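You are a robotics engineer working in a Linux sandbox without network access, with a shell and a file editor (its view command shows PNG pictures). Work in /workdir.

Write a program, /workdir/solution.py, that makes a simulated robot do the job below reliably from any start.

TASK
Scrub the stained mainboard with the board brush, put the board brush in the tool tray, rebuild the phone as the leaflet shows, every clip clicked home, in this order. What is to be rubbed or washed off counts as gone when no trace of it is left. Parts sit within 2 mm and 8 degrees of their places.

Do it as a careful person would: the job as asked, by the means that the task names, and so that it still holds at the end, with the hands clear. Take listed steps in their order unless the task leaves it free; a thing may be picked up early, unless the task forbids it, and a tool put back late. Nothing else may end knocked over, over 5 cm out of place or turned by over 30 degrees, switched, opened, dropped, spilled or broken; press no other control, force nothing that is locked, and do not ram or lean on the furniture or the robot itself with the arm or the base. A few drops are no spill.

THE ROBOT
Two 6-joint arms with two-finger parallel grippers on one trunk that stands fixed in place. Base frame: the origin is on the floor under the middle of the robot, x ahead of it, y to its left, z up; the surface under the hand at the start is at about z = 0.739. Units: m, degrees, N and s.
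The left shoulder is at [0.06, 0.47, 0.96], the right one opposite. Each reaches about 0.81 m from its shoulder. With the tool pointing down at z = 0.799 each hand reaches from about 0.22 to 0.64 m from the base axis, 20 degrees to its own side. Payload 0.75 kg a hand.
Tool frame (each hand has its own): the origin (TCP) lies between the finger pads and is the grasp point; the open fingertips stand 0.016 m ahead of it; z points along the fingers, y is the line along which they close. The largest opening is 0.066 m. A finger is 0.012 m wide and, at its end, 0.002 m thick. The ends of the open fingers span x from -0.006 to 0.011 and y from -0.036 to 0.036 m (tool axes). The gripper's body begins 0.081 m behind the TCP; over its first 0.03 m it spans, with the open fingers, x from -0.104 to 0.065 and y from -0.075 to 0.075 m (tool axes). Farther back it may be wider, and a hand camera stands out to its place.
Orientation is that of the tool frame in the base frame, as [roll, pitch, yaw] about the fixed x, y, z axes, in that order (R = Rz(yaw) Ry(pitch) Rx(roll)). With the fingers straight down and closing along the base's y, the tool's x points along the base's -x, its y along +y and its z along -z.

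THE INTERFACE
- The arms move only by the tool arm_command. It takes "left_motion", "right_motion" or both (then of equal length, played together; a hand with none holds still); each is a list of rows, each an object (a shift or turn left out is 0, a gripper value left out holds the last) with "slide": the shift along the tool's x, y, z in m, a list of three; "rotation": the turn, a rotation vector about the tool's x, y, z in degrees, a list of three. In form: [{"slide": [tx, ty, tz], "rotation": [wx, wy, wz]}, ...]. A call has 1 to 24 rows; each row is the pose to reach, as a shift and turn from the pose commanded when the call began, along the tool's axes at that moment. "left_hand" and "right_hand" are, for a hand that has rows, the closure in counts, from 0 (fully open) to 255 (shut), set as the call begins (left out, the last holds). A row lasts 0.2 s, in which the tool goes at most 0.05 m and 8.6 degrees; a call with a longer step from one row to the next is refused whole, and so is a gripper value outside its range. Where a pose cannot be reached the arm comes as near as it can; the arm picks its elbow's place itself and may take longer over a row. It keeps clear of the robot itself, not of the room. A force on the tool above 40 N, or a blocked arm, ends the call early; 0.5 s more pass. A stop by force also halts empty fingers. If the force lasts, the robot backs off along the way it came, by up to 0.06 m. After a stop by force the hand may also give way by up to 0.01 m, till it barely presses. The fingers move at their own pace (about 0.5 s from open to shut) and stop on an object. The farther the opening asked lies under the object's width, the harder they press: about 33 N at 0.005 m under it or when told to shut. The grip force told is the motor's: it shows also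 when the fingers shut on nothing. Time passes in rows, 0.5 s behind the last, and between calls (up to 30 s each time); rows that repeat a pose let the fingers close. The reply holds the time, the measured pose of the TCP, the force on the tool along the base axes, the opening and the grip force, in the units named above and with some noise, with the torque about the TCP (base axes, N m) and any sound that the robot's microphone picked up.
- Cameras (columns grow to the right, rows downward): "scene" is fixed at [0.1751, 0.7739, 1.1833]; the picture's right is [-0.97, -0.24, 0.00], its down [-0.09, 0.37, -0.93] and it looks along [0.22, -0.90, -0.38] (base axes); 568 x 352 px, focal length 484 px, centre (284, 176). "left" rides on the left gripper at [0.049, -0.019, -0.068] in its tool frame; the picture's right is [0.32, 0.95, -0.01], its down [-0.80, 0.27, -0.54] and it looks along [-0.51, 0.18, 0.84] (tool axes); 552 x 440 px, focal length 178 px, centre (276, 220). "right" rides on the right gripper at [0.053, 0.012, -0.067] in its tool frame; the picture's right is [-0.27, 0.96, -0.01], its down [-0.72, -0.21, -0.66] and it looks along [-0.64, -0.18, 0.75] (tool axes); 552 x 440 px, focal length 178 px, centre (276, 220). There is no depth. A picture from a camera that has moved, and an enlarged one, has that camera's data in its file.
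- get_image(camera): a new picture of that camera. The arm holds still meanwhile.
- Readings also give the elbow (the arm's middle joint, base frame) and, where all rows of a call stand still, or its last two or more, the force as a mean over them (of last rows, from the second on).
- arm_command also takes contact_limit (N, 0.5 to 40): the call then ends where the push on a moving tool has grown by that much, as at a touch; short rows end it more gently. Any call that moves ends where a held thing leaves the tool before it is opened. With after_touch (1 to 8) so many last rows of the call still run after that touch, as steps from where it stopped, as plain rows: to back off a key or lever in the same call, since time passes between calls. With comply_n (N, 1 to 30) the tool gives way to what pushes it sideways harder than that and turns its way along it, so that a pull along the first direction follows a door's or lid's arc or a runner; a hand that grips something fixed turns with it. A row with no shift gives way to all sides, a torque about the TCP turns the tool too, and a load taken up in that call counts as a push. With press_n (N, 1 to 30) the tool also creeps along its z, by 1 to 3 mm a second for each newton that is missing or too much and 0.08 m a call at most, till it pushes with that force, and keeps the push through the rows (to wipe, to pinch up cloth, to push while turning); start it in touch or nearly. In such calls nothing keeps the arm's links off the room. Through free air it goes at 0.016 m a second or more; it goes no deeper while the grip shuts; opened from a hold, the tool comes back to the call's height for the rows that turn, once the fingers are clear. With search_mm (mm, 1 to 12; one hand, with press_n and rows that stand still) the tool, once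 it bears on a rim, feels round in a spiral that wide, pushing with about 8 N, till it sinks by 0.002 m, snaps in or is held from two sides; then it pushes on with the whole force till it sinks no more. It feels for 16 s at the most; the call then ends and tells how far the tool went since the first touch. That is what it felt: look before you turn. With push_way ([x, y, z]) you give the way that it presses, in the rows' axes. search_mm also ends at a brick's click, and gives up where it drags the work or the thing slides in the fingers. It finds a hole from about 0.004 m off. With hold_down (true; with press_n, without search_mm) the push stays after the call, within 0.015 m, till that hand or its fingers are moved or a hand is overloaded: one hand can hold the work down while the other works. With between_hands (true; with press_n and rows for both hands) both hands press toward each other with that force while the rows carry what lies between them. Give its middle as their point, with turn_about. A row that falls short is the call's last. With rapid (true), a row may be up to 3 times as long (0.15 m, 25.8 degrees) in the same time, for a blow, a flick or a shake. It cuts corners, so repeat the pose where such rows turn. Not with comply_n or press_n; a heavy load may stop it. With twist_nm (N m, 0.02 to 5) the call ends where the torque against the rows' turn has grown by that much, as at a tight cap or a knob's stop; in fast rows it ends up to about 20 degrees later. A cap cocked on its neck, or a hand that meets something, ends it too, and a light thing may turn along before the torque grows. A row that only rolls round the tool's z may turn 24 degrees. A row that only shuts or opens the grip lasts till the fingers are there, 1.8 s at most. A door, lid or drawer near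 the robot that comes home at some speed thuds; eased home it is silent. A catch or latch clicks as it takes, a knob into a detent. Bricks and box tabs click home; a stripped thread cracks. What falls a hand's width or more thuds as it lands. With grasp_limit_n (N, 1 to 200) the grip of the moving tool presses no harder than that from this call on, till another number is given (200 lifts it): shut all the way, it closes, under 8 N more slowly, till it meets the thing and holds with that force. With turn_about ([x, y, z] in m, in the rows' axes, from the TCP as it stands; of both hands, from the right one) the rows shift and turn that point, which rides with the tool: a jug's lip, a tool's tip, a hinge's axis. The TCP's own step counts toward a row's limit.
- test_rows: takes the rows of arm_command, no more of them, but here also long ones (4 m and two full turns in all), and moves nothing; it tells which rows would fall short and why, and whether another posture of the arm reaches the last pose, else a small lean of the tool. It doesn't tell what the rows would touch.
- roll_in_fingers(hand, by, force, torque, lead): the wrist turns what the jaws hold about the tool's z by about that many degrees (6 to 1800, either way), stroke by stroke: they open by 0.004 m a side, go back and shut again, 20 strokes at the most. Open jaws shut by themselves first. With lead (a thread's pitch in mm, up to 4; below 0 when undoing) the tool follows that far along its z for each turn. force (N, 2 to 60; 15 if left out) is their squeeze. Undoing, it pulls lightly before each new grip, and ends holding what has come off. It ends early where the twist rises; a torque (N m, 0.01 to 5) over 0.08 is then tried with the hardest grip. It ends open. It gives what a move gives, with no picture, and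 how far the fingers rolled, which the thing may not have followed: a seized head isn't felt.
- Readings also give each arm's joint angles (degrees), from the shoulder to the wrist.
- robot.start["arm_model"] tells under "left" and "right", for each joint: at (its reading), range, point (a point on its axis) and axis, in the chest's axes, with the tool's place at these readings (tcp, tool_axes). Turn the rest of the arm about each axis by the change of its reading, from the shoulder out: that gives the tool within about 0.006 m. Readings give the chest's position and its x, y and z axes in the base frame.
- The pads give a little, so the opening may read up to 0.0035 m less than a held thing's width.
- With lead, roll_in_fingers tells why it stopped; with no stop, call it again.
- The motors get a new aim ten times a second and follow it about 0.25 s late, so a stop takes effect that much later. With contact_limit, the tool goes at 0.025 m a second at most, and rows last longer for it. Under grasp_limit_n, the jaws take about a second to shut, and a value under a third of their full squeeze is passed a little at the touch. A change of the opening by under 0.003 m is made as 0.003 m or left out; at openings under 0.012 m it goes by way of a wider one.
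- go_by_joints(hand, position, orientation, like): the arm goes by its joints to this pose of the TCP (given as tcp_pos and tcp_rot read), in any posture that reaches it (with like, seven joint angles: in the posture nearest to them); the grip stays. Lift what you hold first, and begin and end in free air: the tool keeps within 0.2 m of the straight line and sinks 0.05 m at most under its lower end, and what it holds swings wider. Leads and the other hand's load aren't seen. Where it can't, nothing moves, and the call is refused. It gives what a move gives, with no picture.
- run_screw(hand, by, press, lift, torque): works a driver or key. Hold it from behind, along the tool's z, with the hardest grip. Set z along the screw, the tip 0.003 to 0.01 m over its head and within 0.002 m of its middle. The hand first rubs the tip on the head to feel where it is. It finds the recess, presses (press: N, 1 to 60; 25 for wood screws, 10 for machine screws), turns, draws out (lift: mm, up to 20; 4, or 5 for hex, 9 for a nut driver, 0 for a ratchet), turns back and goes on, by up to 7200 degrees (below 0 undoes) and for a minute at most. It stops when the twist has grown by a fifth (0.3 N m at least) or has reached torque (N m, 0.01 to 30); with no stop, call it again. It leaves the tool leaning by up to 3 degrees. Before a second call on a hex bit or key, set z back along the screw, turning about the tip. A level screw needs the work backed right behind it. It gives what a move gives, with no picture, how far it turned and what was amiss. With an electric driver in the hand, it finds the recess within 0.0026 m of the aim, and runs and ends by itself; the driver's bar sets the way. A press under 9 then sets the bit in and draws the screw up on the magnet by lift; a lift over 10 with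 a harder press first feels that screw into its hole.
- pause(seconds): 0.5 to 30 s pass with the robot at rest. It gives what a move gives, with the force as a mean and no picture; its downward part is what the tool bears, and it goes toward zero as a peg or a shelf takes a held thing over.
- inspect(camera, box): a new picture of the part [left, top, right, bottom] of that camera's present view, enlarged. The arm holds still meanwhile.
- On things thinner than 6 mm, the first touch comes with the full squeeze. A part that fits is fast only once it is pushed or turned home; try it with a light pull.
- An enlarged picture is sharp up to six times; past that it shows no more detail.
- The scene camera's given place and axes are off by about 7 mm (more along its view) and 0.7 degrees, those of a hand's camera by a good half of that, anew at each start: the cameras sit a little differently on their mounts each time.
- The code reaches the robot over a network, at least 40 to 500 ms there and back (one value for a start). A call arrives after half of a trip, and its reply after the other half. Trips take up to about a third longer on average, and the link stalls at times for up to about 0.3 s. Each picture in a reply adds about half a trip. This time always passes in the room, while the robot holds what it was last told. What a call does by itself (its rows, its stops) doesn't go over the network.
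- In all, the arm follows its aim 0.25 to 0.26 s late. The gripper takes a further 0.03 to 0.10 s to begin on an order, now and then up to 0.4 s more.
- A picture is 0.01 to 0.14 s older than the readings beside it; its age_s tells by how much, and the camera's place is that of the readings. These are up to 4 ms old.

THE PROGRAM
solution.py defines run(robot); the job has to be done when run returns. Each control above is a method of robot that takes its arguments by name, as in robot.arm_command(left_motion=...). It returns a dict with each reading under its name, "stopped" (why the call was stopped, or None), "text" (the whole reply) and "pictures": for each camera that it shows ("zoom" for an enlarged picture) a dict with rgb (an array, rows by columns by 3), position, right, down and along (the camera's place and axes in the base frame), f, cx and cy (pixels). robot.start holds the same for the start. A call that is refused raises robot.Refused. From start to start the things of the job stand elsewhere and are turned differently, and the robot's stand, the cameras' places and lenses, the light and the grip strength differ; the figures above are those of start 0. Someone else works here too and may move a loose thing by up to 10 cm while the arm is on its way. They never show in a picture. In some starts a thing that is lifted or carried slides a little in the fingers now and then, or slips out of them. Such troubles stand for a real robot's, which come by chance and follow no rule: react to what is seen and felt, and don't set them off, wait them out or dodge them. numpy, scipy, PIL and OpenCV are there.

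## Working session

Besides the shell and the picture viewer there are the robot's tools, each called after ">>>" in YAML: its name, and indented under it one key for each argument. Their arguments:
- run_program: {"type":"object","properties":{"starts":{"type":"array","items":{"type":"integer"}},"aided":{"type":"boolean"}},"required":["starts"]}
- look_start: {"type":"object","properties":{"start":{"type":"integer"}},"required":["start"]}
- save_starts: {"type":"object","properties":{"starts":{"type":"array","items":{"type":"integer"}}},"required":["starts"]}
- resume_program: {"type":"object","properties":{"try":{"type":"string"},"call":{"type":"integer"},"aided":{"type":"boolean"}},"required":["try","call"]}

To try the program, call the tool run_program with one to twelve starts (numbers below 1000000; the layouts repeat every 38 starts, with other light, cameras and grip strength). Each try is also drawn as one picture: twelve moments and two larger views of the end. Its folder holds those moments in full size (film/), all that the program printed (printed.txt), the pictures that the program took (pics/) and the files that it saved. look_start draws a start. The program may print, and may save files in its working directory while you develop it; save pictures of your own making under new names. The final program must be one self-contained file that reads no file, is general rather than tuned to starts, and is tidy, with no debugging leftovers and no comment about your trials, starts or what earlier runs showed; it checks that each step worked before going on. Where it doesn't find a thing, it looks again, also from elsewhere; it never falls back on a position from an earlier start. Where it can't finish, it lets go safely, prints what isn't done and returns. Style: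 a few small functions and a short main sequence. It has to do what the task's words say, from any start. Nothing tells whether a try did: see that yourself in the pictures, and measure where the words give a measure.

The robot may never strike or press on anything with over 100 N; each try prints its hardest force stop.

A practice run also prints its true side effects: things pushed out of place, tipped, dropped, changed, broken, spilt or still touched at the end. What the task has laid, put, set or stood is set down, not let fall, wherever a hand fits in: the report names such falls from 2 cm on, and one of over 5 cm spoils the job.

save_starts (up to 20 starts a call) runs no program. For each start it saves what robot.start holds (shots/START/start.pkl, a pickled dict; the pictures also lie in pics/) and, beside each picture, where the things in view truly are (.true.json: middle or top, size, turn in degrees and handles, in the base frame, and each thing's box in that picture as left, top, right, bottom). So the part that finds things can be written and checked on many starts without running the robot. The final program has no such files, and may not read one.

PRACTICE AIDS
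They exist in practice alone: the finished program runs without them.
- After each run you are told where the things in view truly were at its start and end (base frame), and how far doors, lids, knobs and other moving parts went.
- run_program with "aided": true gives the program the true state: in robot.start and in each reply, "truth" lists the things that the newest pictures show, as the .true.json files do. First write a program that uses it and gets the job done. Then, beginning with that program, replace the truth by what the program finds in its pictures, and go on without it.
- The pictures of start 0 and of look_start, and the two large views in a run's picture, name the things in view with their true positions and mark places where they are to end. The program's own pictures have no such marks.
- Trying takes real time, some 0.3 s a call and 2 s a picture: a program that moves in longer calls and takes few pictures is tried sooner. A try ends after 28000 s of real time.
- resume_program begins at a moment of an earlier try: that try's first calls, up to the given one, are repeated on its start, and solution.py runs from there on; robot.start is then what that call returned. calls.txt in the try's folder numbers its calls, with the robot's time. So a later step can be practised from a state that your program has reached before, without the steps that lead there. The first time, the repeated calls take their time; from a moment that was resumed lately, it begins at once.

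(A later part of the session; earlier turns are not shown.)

>>> run_program:
  starts: [76,77,79,80,81,86,87,89,90,96,97,112]
  aided: true

```text
start 76: the program ran to its end; ended at 3357 s after 2792 calls; force stops 0; side effects: none; picture: runs/040_start76/film.png
truly, at the start (base frame, m): board brush middle [0.334, 0.058, 0.747], turned -104.0 degrees; stained mainboard middle [0.502, 0.229, 0.754], turned -98.0 degrees; tool tray top [0.283, -0.249, 0.743], turned -96.0 degrees; earpiece middle [0.599, 0.087, 0.754], turned 102.0 degrees; charging board middle [0.53, 0.153, 0.754], turned -121.0 degrees; flat battery middle [0.47, -0.299, 0.754], turned 73.0 degrees; main camera middle [0.381, 0.182, 0.742], turned 140.0 degrees; wide camera middle [0.459, 0.216, 0.746], turned -111.0 degrees; loudspeaker middle [0.468, 0.155, 0.754], turned 76.0 degrees; link ribbon middle [0.391, -0.28, 0.753], turned -104.0 degrees; board shield middle [0.387, -0.385, 0.753], turned 49.0 degrees; fingerprint sensor middle [0.463, 0.106, 0.753], turned 73.0 degrees; back cover middle [0.525, -0.374, 0.756], turned 71.0 degrees; camera bezel middle [0.45, -0.403, 0.753], turned -118.0 degrees; small parts tray middle [0.54, 0.174, 0.747], turned -98.0 degrees; phone frame middle [0.477, -0.075, 0.764], turned -39.0 degrees
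truly, at the end (base frame, m): board brush middle [0.285, -0.25, 0.751], turned -96.0 degrees; stained mainboard middle [0.453, -0.056, 0.764], turned -39.0 degrees; tool tray top [0.283, -0.249, 0.743], turned -96.0 degrees; earpiece middle [0.419, -0.038, 0.764], turned 141.0 degrees; coin motor middle [0.409, -0.05, 0.764], turned -57.0 degrees; flat battery middle [0.49, -0.08, 0.764], turned -39.0 degrees; main camera middle [0.441, -0.017, 0.765], turned 141.0 degrees; wide camera middle [0.453, -0.027, 0.765], turned -129.0 degrees; selfie camera middle [0.429, -0.027, 0.764], turned 51.0 degrees; loudspeaker middle [0.537, -0.1, 0.764], turned 140.0 degrees; board shield middle [0.444, -0.048, 0.766], turned -39.0 degrees; fingerprint sensor middle [0.448, 0.04, 0.74], turned -99.0 degrees; back cover middle [0.476, -0.074, 0.768], turned -38.0 degrees; camera bezel middle [0.446, -0.022, 0.77], turned -38.0 degrees; large parts tray middle [0.458, -0.352, 0.748], turned -104.0 degrees; tool tray middle [0.283, -0.249, 0.749], turned -96.0 degrees

start 77: the program ran to its end; ended at 4128 s after 3397 calls; force stops 0; side effects: none; picture: runs/040_start77/film.png
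truly, at the start (base frame, m): board brush middle [0.291, 0.055, 0.745], turned -92.0 degrees; stained mainboard middle [0.447, 0.25, 0.752], turned -88.0 degrees; tool tray top [0.309, -0.192, 0.742], turned -97.0 degrees; coin motor middle [0.503, 0.12, 0.752], turned 96.0 degrees; charging board middle [0.486, 0.175, 0.752], turned -64.0 degrees; flat battery middle [0.477, -0.283, 0.752], turned 112.0 degrees; main camera middle [0.36, 0.1, 0.741], turned -173.0 degrees; loudspeaker middle [0.428, 0.178, 0.753], turned -105.0 degrees; link ribbon middle [0.407, -0.31, 0.75], turned 112.0 degrees; board shield middle [0.474, -0.405, 0.75], turned 104.0 degrees; fingerprint sensor middle [0.428, 0.12, 0.751], turned -88.0 degrees; back cover middle [0.57, -0.306, 0.753], turned 100.0 degrees; camera bezel middle [0.528, -0.376, 0.751], turned 130.0 degrees; tool tray middle [0.309, -0.192, 0.748], turned -97.0 degrees; phone frame middle [0.497, -0.049, 0.762], turned -80.0 degrees; phone jig middle [0.497, -0.049, 0.751], turned -80.0 degrees
truly, at the end (base frame, m): board brush middle [0.305, -0.192, 0.749], turned -97.0 degrees; tool tray top [0.309, -0.192, 0.742], turned -97.0 degrees; main camera middle [0.508, 0.018, 0.764], turned -80.0 degrees; wide camera middle [0.511, 0.003, 0.764], turned -80.0 degrees; selfie camera middle [0.527, 0.041, 0.761], turned -62.0 degrees; board shield middle [0.49, -0.007, 0.765], turned -81.0 degrees; fingerprint sensor middle [0.491, -0.013, 0.766], turned -57.0 degrees; back cover middle [0.497, -0.048, 0.768], turned -83.0 degrees; large parts tray middle [0.504, -0.33, 0.745], turned -68.0 degrees; tool tray middle [0.309, -0.192, 0.748], turned -97.0 degrees; grey barrel plug middle [0.525, -0.52, 0.742],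 turned 90.0 degrees; red banana plug middle [0.52, -0.54, 0.742], turned 90.0 degrees; screen cloth middle [0.588, 0.447, 0.759], its own corners [[0.691, 0.455, 0.744], [0.653, 0.474, 0.739], [0.504, 0.516, 0.738], [0.602, 0.344, 0.744]], 24% lying open; yellow banana plug middle [0.52, -0.56, 0.742], turned 90.0 degrees; small parts tray middle [0.493, 0.201, 0.745], turned -89.0 degrees; black banana plug middle [0.52, -0.58, 0.742], turned 90.0 degrees

start 79: the program ran to its end; ended at 4608 s after 3315 calls; force stops 0; side effects: none; picture: runs/040_start79/film.png
truly, at the start (base frame, m): board brush middle [0.353, 0.062, 0.758], turned -96.0 degrees; stained mainboard middle [0.478, 0.267, 0.765], turned -94.0 degrees; tool tray top [0.338, -0.188, 0.754], turned -82.0 degrees; charging board middle [0.517, 0.188, 0.765], turned -120.0 degrees; flat battery middle [0.533, -0.267, 0.766], turned -109.0 degrees; main camera middle [0.464, 0.39, 0.753], turned 154.0 degrees; wide camera middle [0.411, 0.045, 0.753], turned 168.0 degrees; loudspeaker middle [0.449, 0.195, 0.765], turned 70.0 degrees; link ribbon middle [0.454, -0.266, 0.764], turned -94.0 degrees; board shield middle [0.479, -0.378, 0.764], turned 100.0 degrees; fingerprint sensor middle [0.45, 0.14, 0.764], turned 84.0 degrees; back cover middle [0.599, -0.33, 0.767], turned 77.0 degrees; camera bezel middle [0.533, -0.374, 0.764], turned 94.0 degrees; tool tray middle [0.338, -0.188, 0.76], turned -82.0 degrees; phone frame middle [0.517, -0.041, 0.774], turned -144.0 degrees; phone jig middle [0.517, -0.041, 0.763], turned -144.0 degrees
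truly, at the end (base frame, m): board brush middle [0.345, 0.064, 0.756], turned -94.0 degrees; stained mainboard middle [0.54, -0.023, 0.775], turned -144.0 degrees; tool tray top [0.338, -0.188, 0.754], turned -82.0 degrees; charging board middle [0.458, -0.066, 0.775], turned -145.0 degrees; flat battery middle [0.508, -0.052, 0.775], turned -145.0 degrees; loudspeaker middle [0.477, -0.092, 0.775], turned 36.0 degrees; link ribbon middle [0.454, -0.266, 0.764], turned -94.0 degrees; board shield middle [0.551, -0.016, 0.777], turned -145.0 degrees; fingerprint sensor middle [0.546, -0.02, 0.779], turned 180.0 degrees; back cover middle [0.517, -0.041, 0.779], turned -145.0 degrees; camera bezel middle [0.575, -0.026, 0.781], turned 33.0 degrees; tool tray middle [0.338, -0.188, 0.76], turned -82.0 degrees; large parts tray middle [0.531, -0.323, 0.759], turned -94.0 degrees; grey barrel plug middle [0.559, -0.506, 0.755], turned 90.0 degrees; small parts tray middle [0.521, 0.215, 0.757], turned -94.0 degrees; red banana plug middle [0.556, -0.526, 0.755], turned 90.0 degrees

start 80: the program ran to its end; ended at 5606 s after 3833 calls; force stops 0; side effects: none; picture: runs/040_start80/film.png
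truly, at the start (base frame, m): board brush middle [0.41, 0.143, 0.744], turned -89.0 degrees; stained mainboard middle [0.505, 0.328, 0.751], turned -89.0 degrees; tool tray top [0.396, -0.142, 0.741], turned -92.0 degrees; coin motor middle [0.563, 0.199, 0.751], turned -89.0 degrees; charging board middle [0.545, 0.253, 0.751], turned -106.0 degrees; flat battery middle [0.583, -0.198, 0.752], turned 105.0 degrees; main camera middle [0.574, 0.364, 0.744], turned -22.0 degrees; wide camera middle [0.46, 0.262, 0.744], turned 0.0 degrees; loudspeaker middle [0.481, 0.254, 0.752], turned 71.0 degrees; link ribbon middle [0.502, -0.198, 0.75], turned 93.0 degrees; board shield middle [0.538, -0.304, 0.75], turned -115.0 degrees; fingerprint sensor middle [0.485, 0.198, 0.75], turned -89.0 degrees; back cover middle [0.668, -0.247, 0.753], turned -92.0 degrees; camera bezel middle [0.605, -0.305, 0.751], turned 97.0 degrees; tool tray middle [0.396, -0.142, 0.747], turned -92.0 degrees; small parts tray middle [0.551, 0.279, 0.744], turned -89.0 degrees
truly, at the end (base frame, m): board brush middle [0.388, -0.143, 0.749], turned -92.0 degrees; stained mainboard middle [0.56, 0.036, 0.761], turned -111.0 degrees; tool tray top [0.396, -0.142, 0.741], turned -92.0 degrees; earpiece middle [0.567, 0.074, 0.761], turned -111.0 degrees; coin motor middle [0.551, 0.08, 0.761], turned -119.0 degrees; charging board middle [0.513, -0.044, 0.761], turned -111.0 degrees; flat battery middle [0.549, -0.005, 0.762], turned -111.0 degrees; main camera middle [0.593, 0.06, 0.763], turned 69.0 degrees; wide camera middle [0.587, 0.045, 0.763], turned 160.0 degrees; selfie camera middle [0.58, 0.069, 0.762], turned 69.0 degrees; loudspeaker middle [0.544, -0.056, 0.762], turned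 71.0 degrees; link ribbon middle [0.514, -0.005, 0.763], turned 68.0 degrees; board shield middle [0.565, 0.048, 0.764], turned -112.0 degrees; fingerprint sensor middle [0.562, 0.042, 0.765], turned -54.0 degrees; back cover middle [0.408, 0.061, 0.737], turned 30.0 degrees; camera bezel middle [0.596, 0.046, 0.767], turned 57.0 degrees

start 81: the program ran to its end; ended at 8591 s after 6429 calls; force stops 2, the hardest at 41 N; side effects: none; picture: runs/040_start81/film.png
truly, at the start (base frame, m): board brush middle [0.395, 0.081, 0.757], turned -105.0 degrees; stained mainboard middle [0.546, 0.259, 0.764], turned -101.0 degrees; tool tray top [0.334, -0.171, 0.753], turned -96.0 degrees; charging board middle [0.568, 0.173, 0.764], turned 56.0 degrees; flat battery middle [0.533, -0.268, 0.765], turned 70.0 degrees; main camera middle [0.437, 0.212, 0.752], turned 96.0 degrees; wide camera middle [0.335, 0.108, 0.752], turned -87.0 degrees; loudspeaker middle [0.514, 0.188, 0.764], turned -102.0 degrees; link ribbon middle [0.466, -0.242, 0.763], turned -112.0 degrees; board shield middle [0.45, -0.342, 0.763], turned -107.0 degrees; fingerprint sensor middle [0.501, 0.139, 0.763], turned 91.0 degrees; back cover middle [0.583, -0.345, 0.767], turned 61.0 degrees; camera bezel middle [0.506, -0.37, 0.764], turned 52.0 degrees; tool tray middle [0.334, -0.171, 0.758], turned -96.0 degrees; phone frame middle [0.531, -0.063, 0.773], turned -47.0 degrees; phone jig middle [0.531, -0.063, 0.762], turned -47.0 degrees
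truly, at the end (base frame, m): board brush middle [0.333, -0.168, 0.76], turned -97.0 degrees; stained mainboard middle [0.511, -0.041, 0.774], turned -47.0 degrees; tool tray top [0.334, -0.171, 0.753], turned -96.0 degrees; earpiece middle [0.543, -0.058, 0.774], turned -53.0 degrees; charging board middle [0.564, -0.118, 0.774], turned -47.0 degrees; flat battery middle [0.589, -0.079, 0.78], turned -47.0 degrees; main camera middle [0.504, 0.0, 0.775], turned -47.0 degrees; selfie camera middle [0.491, -0.008, 0.774], turned 43.0 degrees; loudspeaker middle [0.588, -0.095, 0.774], turned -47.0 degrees; link ribbon middle [0.529, -0.1, 0.776], turned -45.0 degrees; board shield middle [0.503, -0.031, 0.776], turned -48.0 degrees; fingerprint sensor middle [0.507, -0.036, 0.778], turned 54.0 degrees; back cover middle [0.378, 0.042, 0.75], turned 75.0 degrees; camera bezel middle [0.512, -0.004, 0.78], turned 133.0 degrees; large parts tray middle [0.523, -0.315, 0.758], turned -111.0 degrees; tool tray middle [0.334, -0.171, 0.758], turned -96.0 degrees

start 86: the program ran to its end; ended at 6038 s after 4725 calls; force stops 0; side effects: none; picture: runs/040_start86/film.png
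truly, at the start (base frame, m): board brush middle [0.33, 0.11, 0.746], turned -90.0 degrees; stained mainboard middle [0.479, 0.257, 0.753], turned -89.0 degrees; tool tray top [0.326, -0.182, 0.743], turned -95.0 degrees; earpiece middle [0.598, 0.13, 0.753], turned -83.0 degrees; charging board middle [0.52, 0.189, 0.754], turned 84.0 degrees; flat battery middle [0.505, -0.251, 0.755], turned 82.0 degrees; main camera middle [0.427, 0.386, 0.742], turned -87.0 degrees; wide camera middle [0.374, 0.054, 0.742], turned -19.0 degrees; loudspeaker middle [0.454, 0.178, 0.754], turned -72.0 degrees; link ribbon middle [0.432, -0.253, 0.754], turned -90.0 degrees; board shield middle [0.458, -0.36, 0.753], turned -69.0 degrees; fingerprint sensor middle [0.459, 0.124, 0.753], turned -119.0 degrees; back cover middle [0.577, -0.307, 0.757], turned -102.0 degrees; camera bezel middle [0.52, -0.352, 0.754], turned -100.0 degrees; tool tray middle [0.326, -0.182, 0.749], turned -95.0 degrees; phone frame middle [0.495, -0.048, 0.763], turned -80.0 degrees
truly, at the end (base frame, m): board brush middle [0.331, -0.18, 0.751], turned -95.0 degrees; stained mainboard middle [0.49, -0.019, 0.763], turned -80.0 degrees; tool tray top [0.326, -0.182, 0.743], turned -95.0 degrees; earpiece middle [0.476, 0.016, 0.763], turned -80.0 degrees; coin motor middle [0.529, 0.128, 0.748], turned 90.0 degrees; charging board middle [0.492, -0.113, 0.764], turned -81.0 degrees; flat battery middle [0.502, -0.061, 0.764], turned -80.0 degrees; main camera middle [0.506, 0.019, 0.765], turned 10.0 degrees; wide camera middle [0.508, 0.003, 0.765], turned -79.0 degrees; loudspeaker middle [0.524, -0.106, 0.764], turned -80.0 degrees; link ribbon middle [0.472, -0.078, 0.766], turned -80.0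 degrees; board shield middle [0.488, -0.006, 0.766], turned -80.0 degrees; fingerprint sensor middle [0.489, -0.012, 0.768], turned -127.0 degrees; back cover middle [0.495, -0.048, 0.768], turned -80.0 degrees; camera bezel middle [0.507, 0.011, 0.77], turned 89.0 degrees; large parts tray middle [0.511, -0.306, 0.748], turned -90.0 degrees

start 87: the program ran to its end; ended at 3813 s after 2913 calls; force stops 0; side effects: none; picture: runs/040_start87/film.png
truly, at the start (base frame, m): board brush middle [0.372, 0.144, 0.742], turned -94.0 degrees; stained mainboard middle [0.466, 0.304, 0.749], turned -88.0 degrees; tool tray top [0.333, -0.143, 0.738], turned -95.0 degrees; earpiece middle [0.587, 0.178, 0.749], turned 111.0 degrees; coin motor middle [0.524, 0.18, 0.749], turned 92.0 degrees; charging board middle [0.508, 0.236, 0.749], turned 97.0 degrees; flat battery middle [0.513, -0.222, 0.749], turned 90.0 degrees; main camera middle [0.452, 0.207, 0.741], turned 69.0 degrees; wide camera middle [0.362, 0.01, 0.737], turned -41.0 degrees; loudspeaker middle [0.445, 0.228, 0.749], turned -87.0 degrees; link ribbon middle [0.435, -0.25, 0.748], turned 108.0 degrees; board shield middle [0.5, -0.345, 0.748], turned 96.0 degrees; fingerprint sensor middle [0.449, 0.174, 0.748], turned -88.0 degrees; back cover middle [0.605, -0.253, 0.751], turned -77.0 degrees; camera bezel middle [0.566, -0.325, 0.748], turned 128.0 degrees; tool tray middle [0.333, -0.143, 0.744], turned -95.0 degrees
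truly, at the end (base frame, m): board brush middle [0.401, 0.139, 0.74], turned -87.0 degrees; stained mainboard middle [0.494, 0.011, 0.759], turned -84.0 degrees; tool tray top [0.333, -0.143, 0.738], turned -95.0 degrees; earpiece middle [0.482, 0.047, 0.759], turned 96.0 degrees; charging board middle [0.49, -0.082, 0.759], turned -84.0 degrees; flat battery middle [0.503, -0.031, 0.759], turned -83.0 degrees; main camera middle [0.512, 0.047, 0.76], turned 96.0 degrees; wide camera middle [0.514, 0.032, 0.76], turned 6.0 degrees; loudspeaker middle [0.522, -0.079, 0.759], turned 96.0 degrees; link ribbon middle [0.435, -0.25, 0.748], turned 108.0 degrees; board shield middle [0.492, 0.024, 0.761], turned -81.0 degrees; fingerprint sensor middle [0.493, 0.017, 0.763], turned -85.0 degrees; back cover middle [0.497, -0.018, 0.763], turned -84.0 degrees; camera bezel middle [0.513, 0.039, 0.765], turned 146.0 degrees; small parts tray middle [0.514, 0.257, 0.741], turned -87.0 degrees; large parts tray middle [0.538, -0.277, 0.742], turned -72.0 degrees

start 89: the program ran to its end; ended at 3882 s after 3295 calls; force stops 0; side effects: none; picture: runs/040_start89/film.png
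truly, at the start (base frame, m): board brush middle [0.337, 0.076, 0.75], turned -79.0 degrees; stained mainboard middle [0.466, 0.216, 0.757], turned -95.0 degrees; tool tray top [0.298, -0.232, 0.746], turned -91.0 degrees; charging board middle [0.498, 0.138, 0.757], turned 97.0 degrees; flat battery middle [0.467, -0.299, 0.759], turned 80.0 degrees; main camera middle [0.34, 0.279, 0.746], turned 35.0 degrees; loudspeaker middle [0.438, 0.142, 0.758], turned -124.0 degrees; link ribbon middle [0.387, -0.309, 0.757], turned 94.0 degrees; board shield middle [0.421, -0.421, 0.757], turned 95.0 degrees; fingerprint sensor middle [0.431, 0.092, 0.756], turned 77.0 degrees; back cover middle [0.551, -0.351, 0.761], turned 80.0 degrees; camera bezel middle [0.485, -0.412, 0.757], turned -119.0 degrees; tool tray middle [0.298, -0.232, 0.752], turned -91.0 degrees; phone frame middle [0.466, -0.087, 0.767], turned -151.0 degrees; phone jig middle [0.466, -0.087, 0.756], turned -151.0 degrees; large parts tray middle [0.476, -0.358, 0.751], turned -86.0 degrees
truly, at the end (base frame, m): board brush middle [0.348, 0.08, 0.749], turned -78.0 degrees; stained mainboard middle [0.492, -0.073, 0.767], turned -151.0 degrees; tool tray top [0.298, -0.232, 0.746], turned -91.0 degrees; charging board middle [0.405, -0.106, 0.767], turned -151.0 degrees; flat battery middle [0.458, -0.098, 0.768], turned -151.0 degrees; main camera middle [0.533, -0.075, 0.769], turned 29.0 degrees; loudspeaker middle [0.421, -0.134, 0.768], turned -152.0 degrees; link ribbon middle [0.431, -0.075, 0.769], turned 29.0 degrees; board shield middle [0.504, -0.066, 0.77], turned -152.0 degrees; fingerprint sensor middle [0.498, -0.069, 0.771], turned 58.0 degrees; back cover middle [0.467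, -0.087, 0.771], turned -151.0 degrees; camera bezel middle [0.527, -0.079, 0.774], turned -152.0 degrees; large parts tray middle [0.476, -0.358, 0.751], turned -86.0 degrees; tool tray middle [0.298, -0.232, 0.752], turned -91.0 degrees; grey barrel plug middle [0.474, -0.567, 0.747], turned 85.0 degrees; red banana plug middle [0.468, -0.586, 0.747], turned 85.0 degrees

start 90: the program ran to its end; ended at 4209 s after 3418 calls; force stops 0; side effects: none; picture: runs/040_start90/film.png
truly, at the start (base frame, m): board brush middle [0.376, 0.057, 0.748], turned -95.0 degrees; stained mainboard middle [0.497, 0.239, 0.754], turned -87.0 degrees; tool tray top [0.367, -0.202, 0.744], turned -92.0 degrees; charging board middle [0.538, 0.168, 0.755], turned 69.0 degrees; flat battery middle [0.556, -0.278, 0.755], turned 95.0 degrees; main camera middle [0.326, 0.208, 0.743], turned -146.0 degrees; wide camera middle [0.419, -0.006, 0.743], turned -115.0 degrees; loudspeaker middle [0.476, 0.161, 0.755], turned -60.0 degrees; link ribbon middle [0.478, -0.29, 0.754], turned 98.0 degrees; board shield middle [0.519, -0.393, 0.753], turned 117.0 degrees; fingerprint sensor middle [0.481, 0.108, 0.754], turned -87.0 degrees; back cover middle [0.643, -0.322, 0.757], turned 90.0 degrees; camera bezel middle [0.588, -0.383, 0.754], turned 88.0 degrees; small parts tray middle [0.544, 0.192, 0.747], turned -87.0 degrees; tool tray middle [0.367, -0.202, 0.75], turned -92.0 degrees; phone frame middle [0.539, -0.073, 0.764], turned -74.0 degrees
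truly, at the end (base frame, m): board brush middle [0.371, -0.203, 0.752], turned -92.0 degrees; tool tray top [0.367, -0.202, 0.744], turned -92.0 degrees; main camera middle [0.542, -0.006, 0.766], turned 17.0 degrees; wide camera middle [0.547, -0.021, 0.766], turned -164.0 degrees; board shield middle [0.527, -0.033, 0.767], turned -75.0 degrees; fingerprint sensor middle [0.529, -0.039, 0.769], turned -23.0 degrees; back cover middle [0.539, -0.073, 0.77], turned -73.0 degrees; camera bezel middle [0.395, 0.041, 0.741], turned 149.0 degrees; tool tray middle [0.367, -0.202, 0.75], turned -92.0 degrees; large parts tray middle [0.569, -0.331, 0.748], turned -82.0 degrees; screen cloth middle [0.623, 0.434, 0.761], its own corners [[0.726, 0.445, 0.746], [0.686, 0.463, 0.741], [0.536, 0.5, 0.741], [0.64, 0.331, 0.747]], 24% lying open; small parts tray middle [0.545, 0.191, 0.747], turned -87.0 degrees; grey barrel plug middle [0.595, -0.535, 0.745], turned 92.0 degrees; red banana plug middle [0.592, -0.555, 0.745], turned 92.0 degrees; yellow banana plug middle [0.592, -0.575, 0.745], turned 92.0 degrees; black banana plug middle [0.593, -0.595, 0.745], turned 92.0 degrees

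start 96: the program ran to its end; ended at 4106 s after 3303 calls; force stops 1, the hardest at 40 N; side effects: none; picture: runs/040_start96/film.png
truly, at the start (base frame, m): board brush middle [0.293, 0.053, 0.739], turned -102.0 degrees; stained mainboard middle [0.386, 0.283, 0.746], turned -80.0 degrees; tool tray top [0.32, -0.179, 0.735], turned -81.0 degrees; earpiece middle [0.521, 0.176, 0.746], turned 101.0 degrees; coin motor middle [0.462, 0.165, 0.746], turned -80.0 degrees; charging board middle [0.44, 0.218, 0.746], turned 81.0 degrees; flat battery middle [0.541, -0.233, 0.747], turned 89.0 degrees; wide camera middle [0.342, 0.203, 0.741], turned 93.0 degrees; loudspeaker middle [0.375, 0.207, 0.746], turned -53.0 degrees; link ribbon middle [0.46, -0.226, 0.745], turned 86.0 degrees; board shield middle [0.481, -0.336, 0.745], turned 101.0 degrees; fingerprint sensor middle [0.386, 0.152, 0.745], turned -80.0 degrees; back cover middle [0.614, -0.297, 0.749], turned 89.0 degrees; camera bezel middle [0.544, -0.345, 0.746], turned 68.0 degrees; small parts tray middle [0.439, 0.242, 0.738], turned -80.0 degrees; tool tray middle [0.32, -0.179, 0.742], turned -81.0 degrees
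truly, at the end (base frame, m): board brush middle [0.314, -0.179, 0.743], turned -80.0 degrees; stained mainboard middle [0.452, 0.002, 0.756], turned -28.0 degrees; tool tray top [0.32, -0.179, 0.735], turned -81.0 degrees; earpiece middle [0.415, 0.013, 0.756], turned 152.0 degrees; coin motor middle [0.407, -0.002, 0.756], turned 167.0 degrees; charging board middle [0.526, -0.054, 0.756], turned -28.0 degrees; flat battery middle [0.492, -0.013, 0.756], turned -28.0 degrees; main camera middle [0.432, 0.038, 0.757], turned 152.0 degrees; wide camera middle [0.446, 0.03, 0.757], turned 62.0 degrees; loudspeaker middle [0.542, -0.024, 0.756], turned 152.0 degrees; link ribbon middle [0.488, -0.048, 0.758], turned 153.0 degrees; board shield middle [0.441, 0.008, 0.758], turned -27.0 degrees; fingerprint sensor middle [0.446, 0.005, 0.76], turned -77.0 degrees; back cover middle [0.478, -0.011, 0.761], turned -30.0 degrees; camera bezel middle [0.284, 0.001, 0.732], turned 120.0 degrees; screen cloth middle [0.482, 0.489, 0.752], its own corners [[0.582, 0.515, 0.737], [0.541, 0.527, 0.732], [0.387, 0.541, 0.732], [0.514, 0.389, 0.738]], 24% lying open

start 97: the program ran to its end; ended at 13099 s after 9151 calls; force stops 1, the hardest at 40 N; side effects: none; picture: runs/040_start97/film.png
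truly, at the start (base frame, m): board brush middle [0.343, 0.025, 0.741], turned -80.0 degrees; stained mainboard middle [0.431, 0.245, 0.747], turned -79.0 degrees; tool tray top [0.388, -0.216, 0.737], turned -85.0 degrees; earpiece middle [0.57, 0.138, 0.748], turned 108.0 degrees; charging board middle [0.484, 0.181, 0.748], turned 92.0 degrees; flat battery middle [0.585, -0.261, 0.749], turned 64.0 degrees; main camera middle [0.378, 0.29, 0.74], turned 111.0 degrees; wide camera middle [0.33, 0.099, 0.745], turned -65.0 degrees; loudspeaker middle [0.425, 0.163, 0.748], turned -71.0 degrees; link ribbon middle [0.496, -0.274, 0.747], turned -80.0 degrees; board shield middle [0.544, -0.39, 0.747], turned 85.0 degrees; fingerprint sensor middle [0.433, 0.113, 0.747], turned -79.0 degrees; back cover middle [0.671, -0.309, 0.75], turned -91.0 degrees; camera bezel middle [0.609, -0.378, 0.747], turned -90.0 degrees; tool tray middle [0.388, -0.216, 0.742], turned -85.0 degrees; phone frame middle [0.527, -0.057, 0.757], turned -99.0 degrees
truly, at the end (base frame, m): board brush middle [0.385, -0.213, 0.744], turned -84.0 degrees; stained mainboard middle [0.532, -0.028, 0.757], turned -99.0 degrees; tool tray top [0.398, -0.209, 0.737], turned -85.0 degrees; main camera middle [0.354, 0.146, 0.736], turned 121.0 degrees; wide camera middle [0.353, 0.106, 0.736], turned -164.0 degrees; selfie camera middle [0.315, 0.095, 0.737], turned 21.0 degrees; link ribbon middle [0.495, -0.078, 0.76], turned -99.0 degrees; board shield middle [0.534, -0.015, 0.76], turned -96.0 degrees; back cover middle [0.533, -0.06, 0.763], turned -99.0 degrees; camera bezel middle [0.488, -0.027, 0.758], turned -99.0 degrees; screen cloth middle [0.519, 0.448, 0.754], its own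 corners [[0.618, 0.476, 0.739], [0.577, 0.487, 0.734], [0.422, 0.498, 0.734], [0.553, 0.349, 0.74]], 24% lying open; tool tray middle [0.398, -0.209, 0.742], turned -85.0 degrees; small parts tray middle [0.486, 0.204, 0.74], turned -79.0 degrees; large parts tray middle [0.594, -0.318, 0.742], turned -82.0 degrees; grey barrel plug middle [0.655, -0.512, 0.738], turned 101.0 degrees; red banana plug middle [0.655, -0.533, 0.738], turned 101.0 degrees

start 112: the program ran to its end; ended at 3228 s after 2726 calls; force stops 0; side effects: none; picture: runs/040_start112/film.png
truly, at the start (base frame, m): board brush middle [0.294, 0.141, 0.752], turned -71.0 degrees; stained mainboard middle [0.403, 0.383, 0.759], turned -81.0 degrees; tool tray top [0.35, -0.09, 0.748], turned -78.0 degrees; charging board middle [0.458, 0.316, 0.759], turned -66.0 degrees; flat battery middle [0.532, -0.136, 0.759], turned 81.0 degrees; wide camera middle [0.373, 0.448, 0.757], turned 52.0 degrees; loudspeaker middle [0.395, 0.308, 0.759], turned -56.0 degrees; link ribbon middle [0.453, -0.137, 0.758], turned 93.0 degrees; board shield middle [0.494, -0.242, 0.758], turned 88.0 degrees; fingerprint sensor middle [0.401, 0.251, 0.758], turned -81.0 degrees; back cover middle [0.614, -0.186, 0.761], turned 83.0 degrees; camera bezel middle [0.551, -0.243, 0.758], turned 85.0 degrees; tool tray middle [0.35, -0.09, 0.755], turned -78.0 degrees; phone frame middle [0.474, 0.069, 0.769], turned -105.0 degrees; small parts tray middle [0.456, 0.341, 0.752], turned -81.0 degrees; phone jig middle [0.474, 0.069, 0.757], turned -105.0 degrees
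truly, at the end (base frame, m): board brush middle [0.342, -0.092, 0.756], turned -78.0 degrees; tool tray top [0.35, -0.09, 0.748], turned -78.0 degrees; charging board middle [0.444, 0.012, 0.769], turned -106.0 degrees; flat battery middle [0.475, 0.055, 0.77], turned -105.0 degrees; loudspeaker middle [0.475, 0.003, 0.77], turned 74.0 degrees; link ribbon middle [0.44, 0.051, 0.771], turned 74.0 degrees; board shield middle [0.485, 0.109, 0.771], turned -107.0 degrees; back cover middle [0.612, -0.186, 0.761], turned 84.0 degrees; small parts tray middle [0.456, 0.341, 0.752], turned -81.0 degrees; screen cloth middle [0.489, 0.59, 0.766], its own corners [[0.589, 0.616, 0.751], [0.547, 0.628, 0.746], [0.393, 0.641, 0.745], [0.521, 0.49, 0.751]], 24% lying open; red banana plug middle [0.61, -0.393, 0.749], turned 100.0 degrees; yellow banana plug middle [0.614, -0.413, 0.749], turned 100.0 degrees; black banana plug middle [0.617, -0.432, 0.749], turned 100.0 degrees; large parts tray middle [0.539, -0.187, 0.753], turned -87.0 degrees; blue banana plug middle [0.621, -0.452, 0.749], turned 100.0 degrees; grey barrel plug middle [0.63, -0.35, 0.749], turned 90.0 degrees
```

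```bash
cd /workdir && ls runs | tail -30 && wc -l src/*.py
```

```text
036_start36
037_start2
037_start35
037_start36
037_start6
038_start35
039_start38
039_start39
039_start40
039_start41
039_start42
039_start44
039_start45
039_start46
039_start48
039_start52
039_start54
039_start73
040_start112
040_start76
040_start77
040_start79
040_start80
040_start81
040_start86
040_start87
040_start89
040_start90
040_start96
040_start97
   128 src/a_math.py
   227 src/b_shapes.py
   420 src/c_vision.py
    70 src/d_parts.py
   303 src/e_arm.py
   172 src/f_plan.py
   252 src/g_hand.py
   206 src/h_bench.py
   200 src/i_job.py
   160 src/z_debug.py
  2138 total
```

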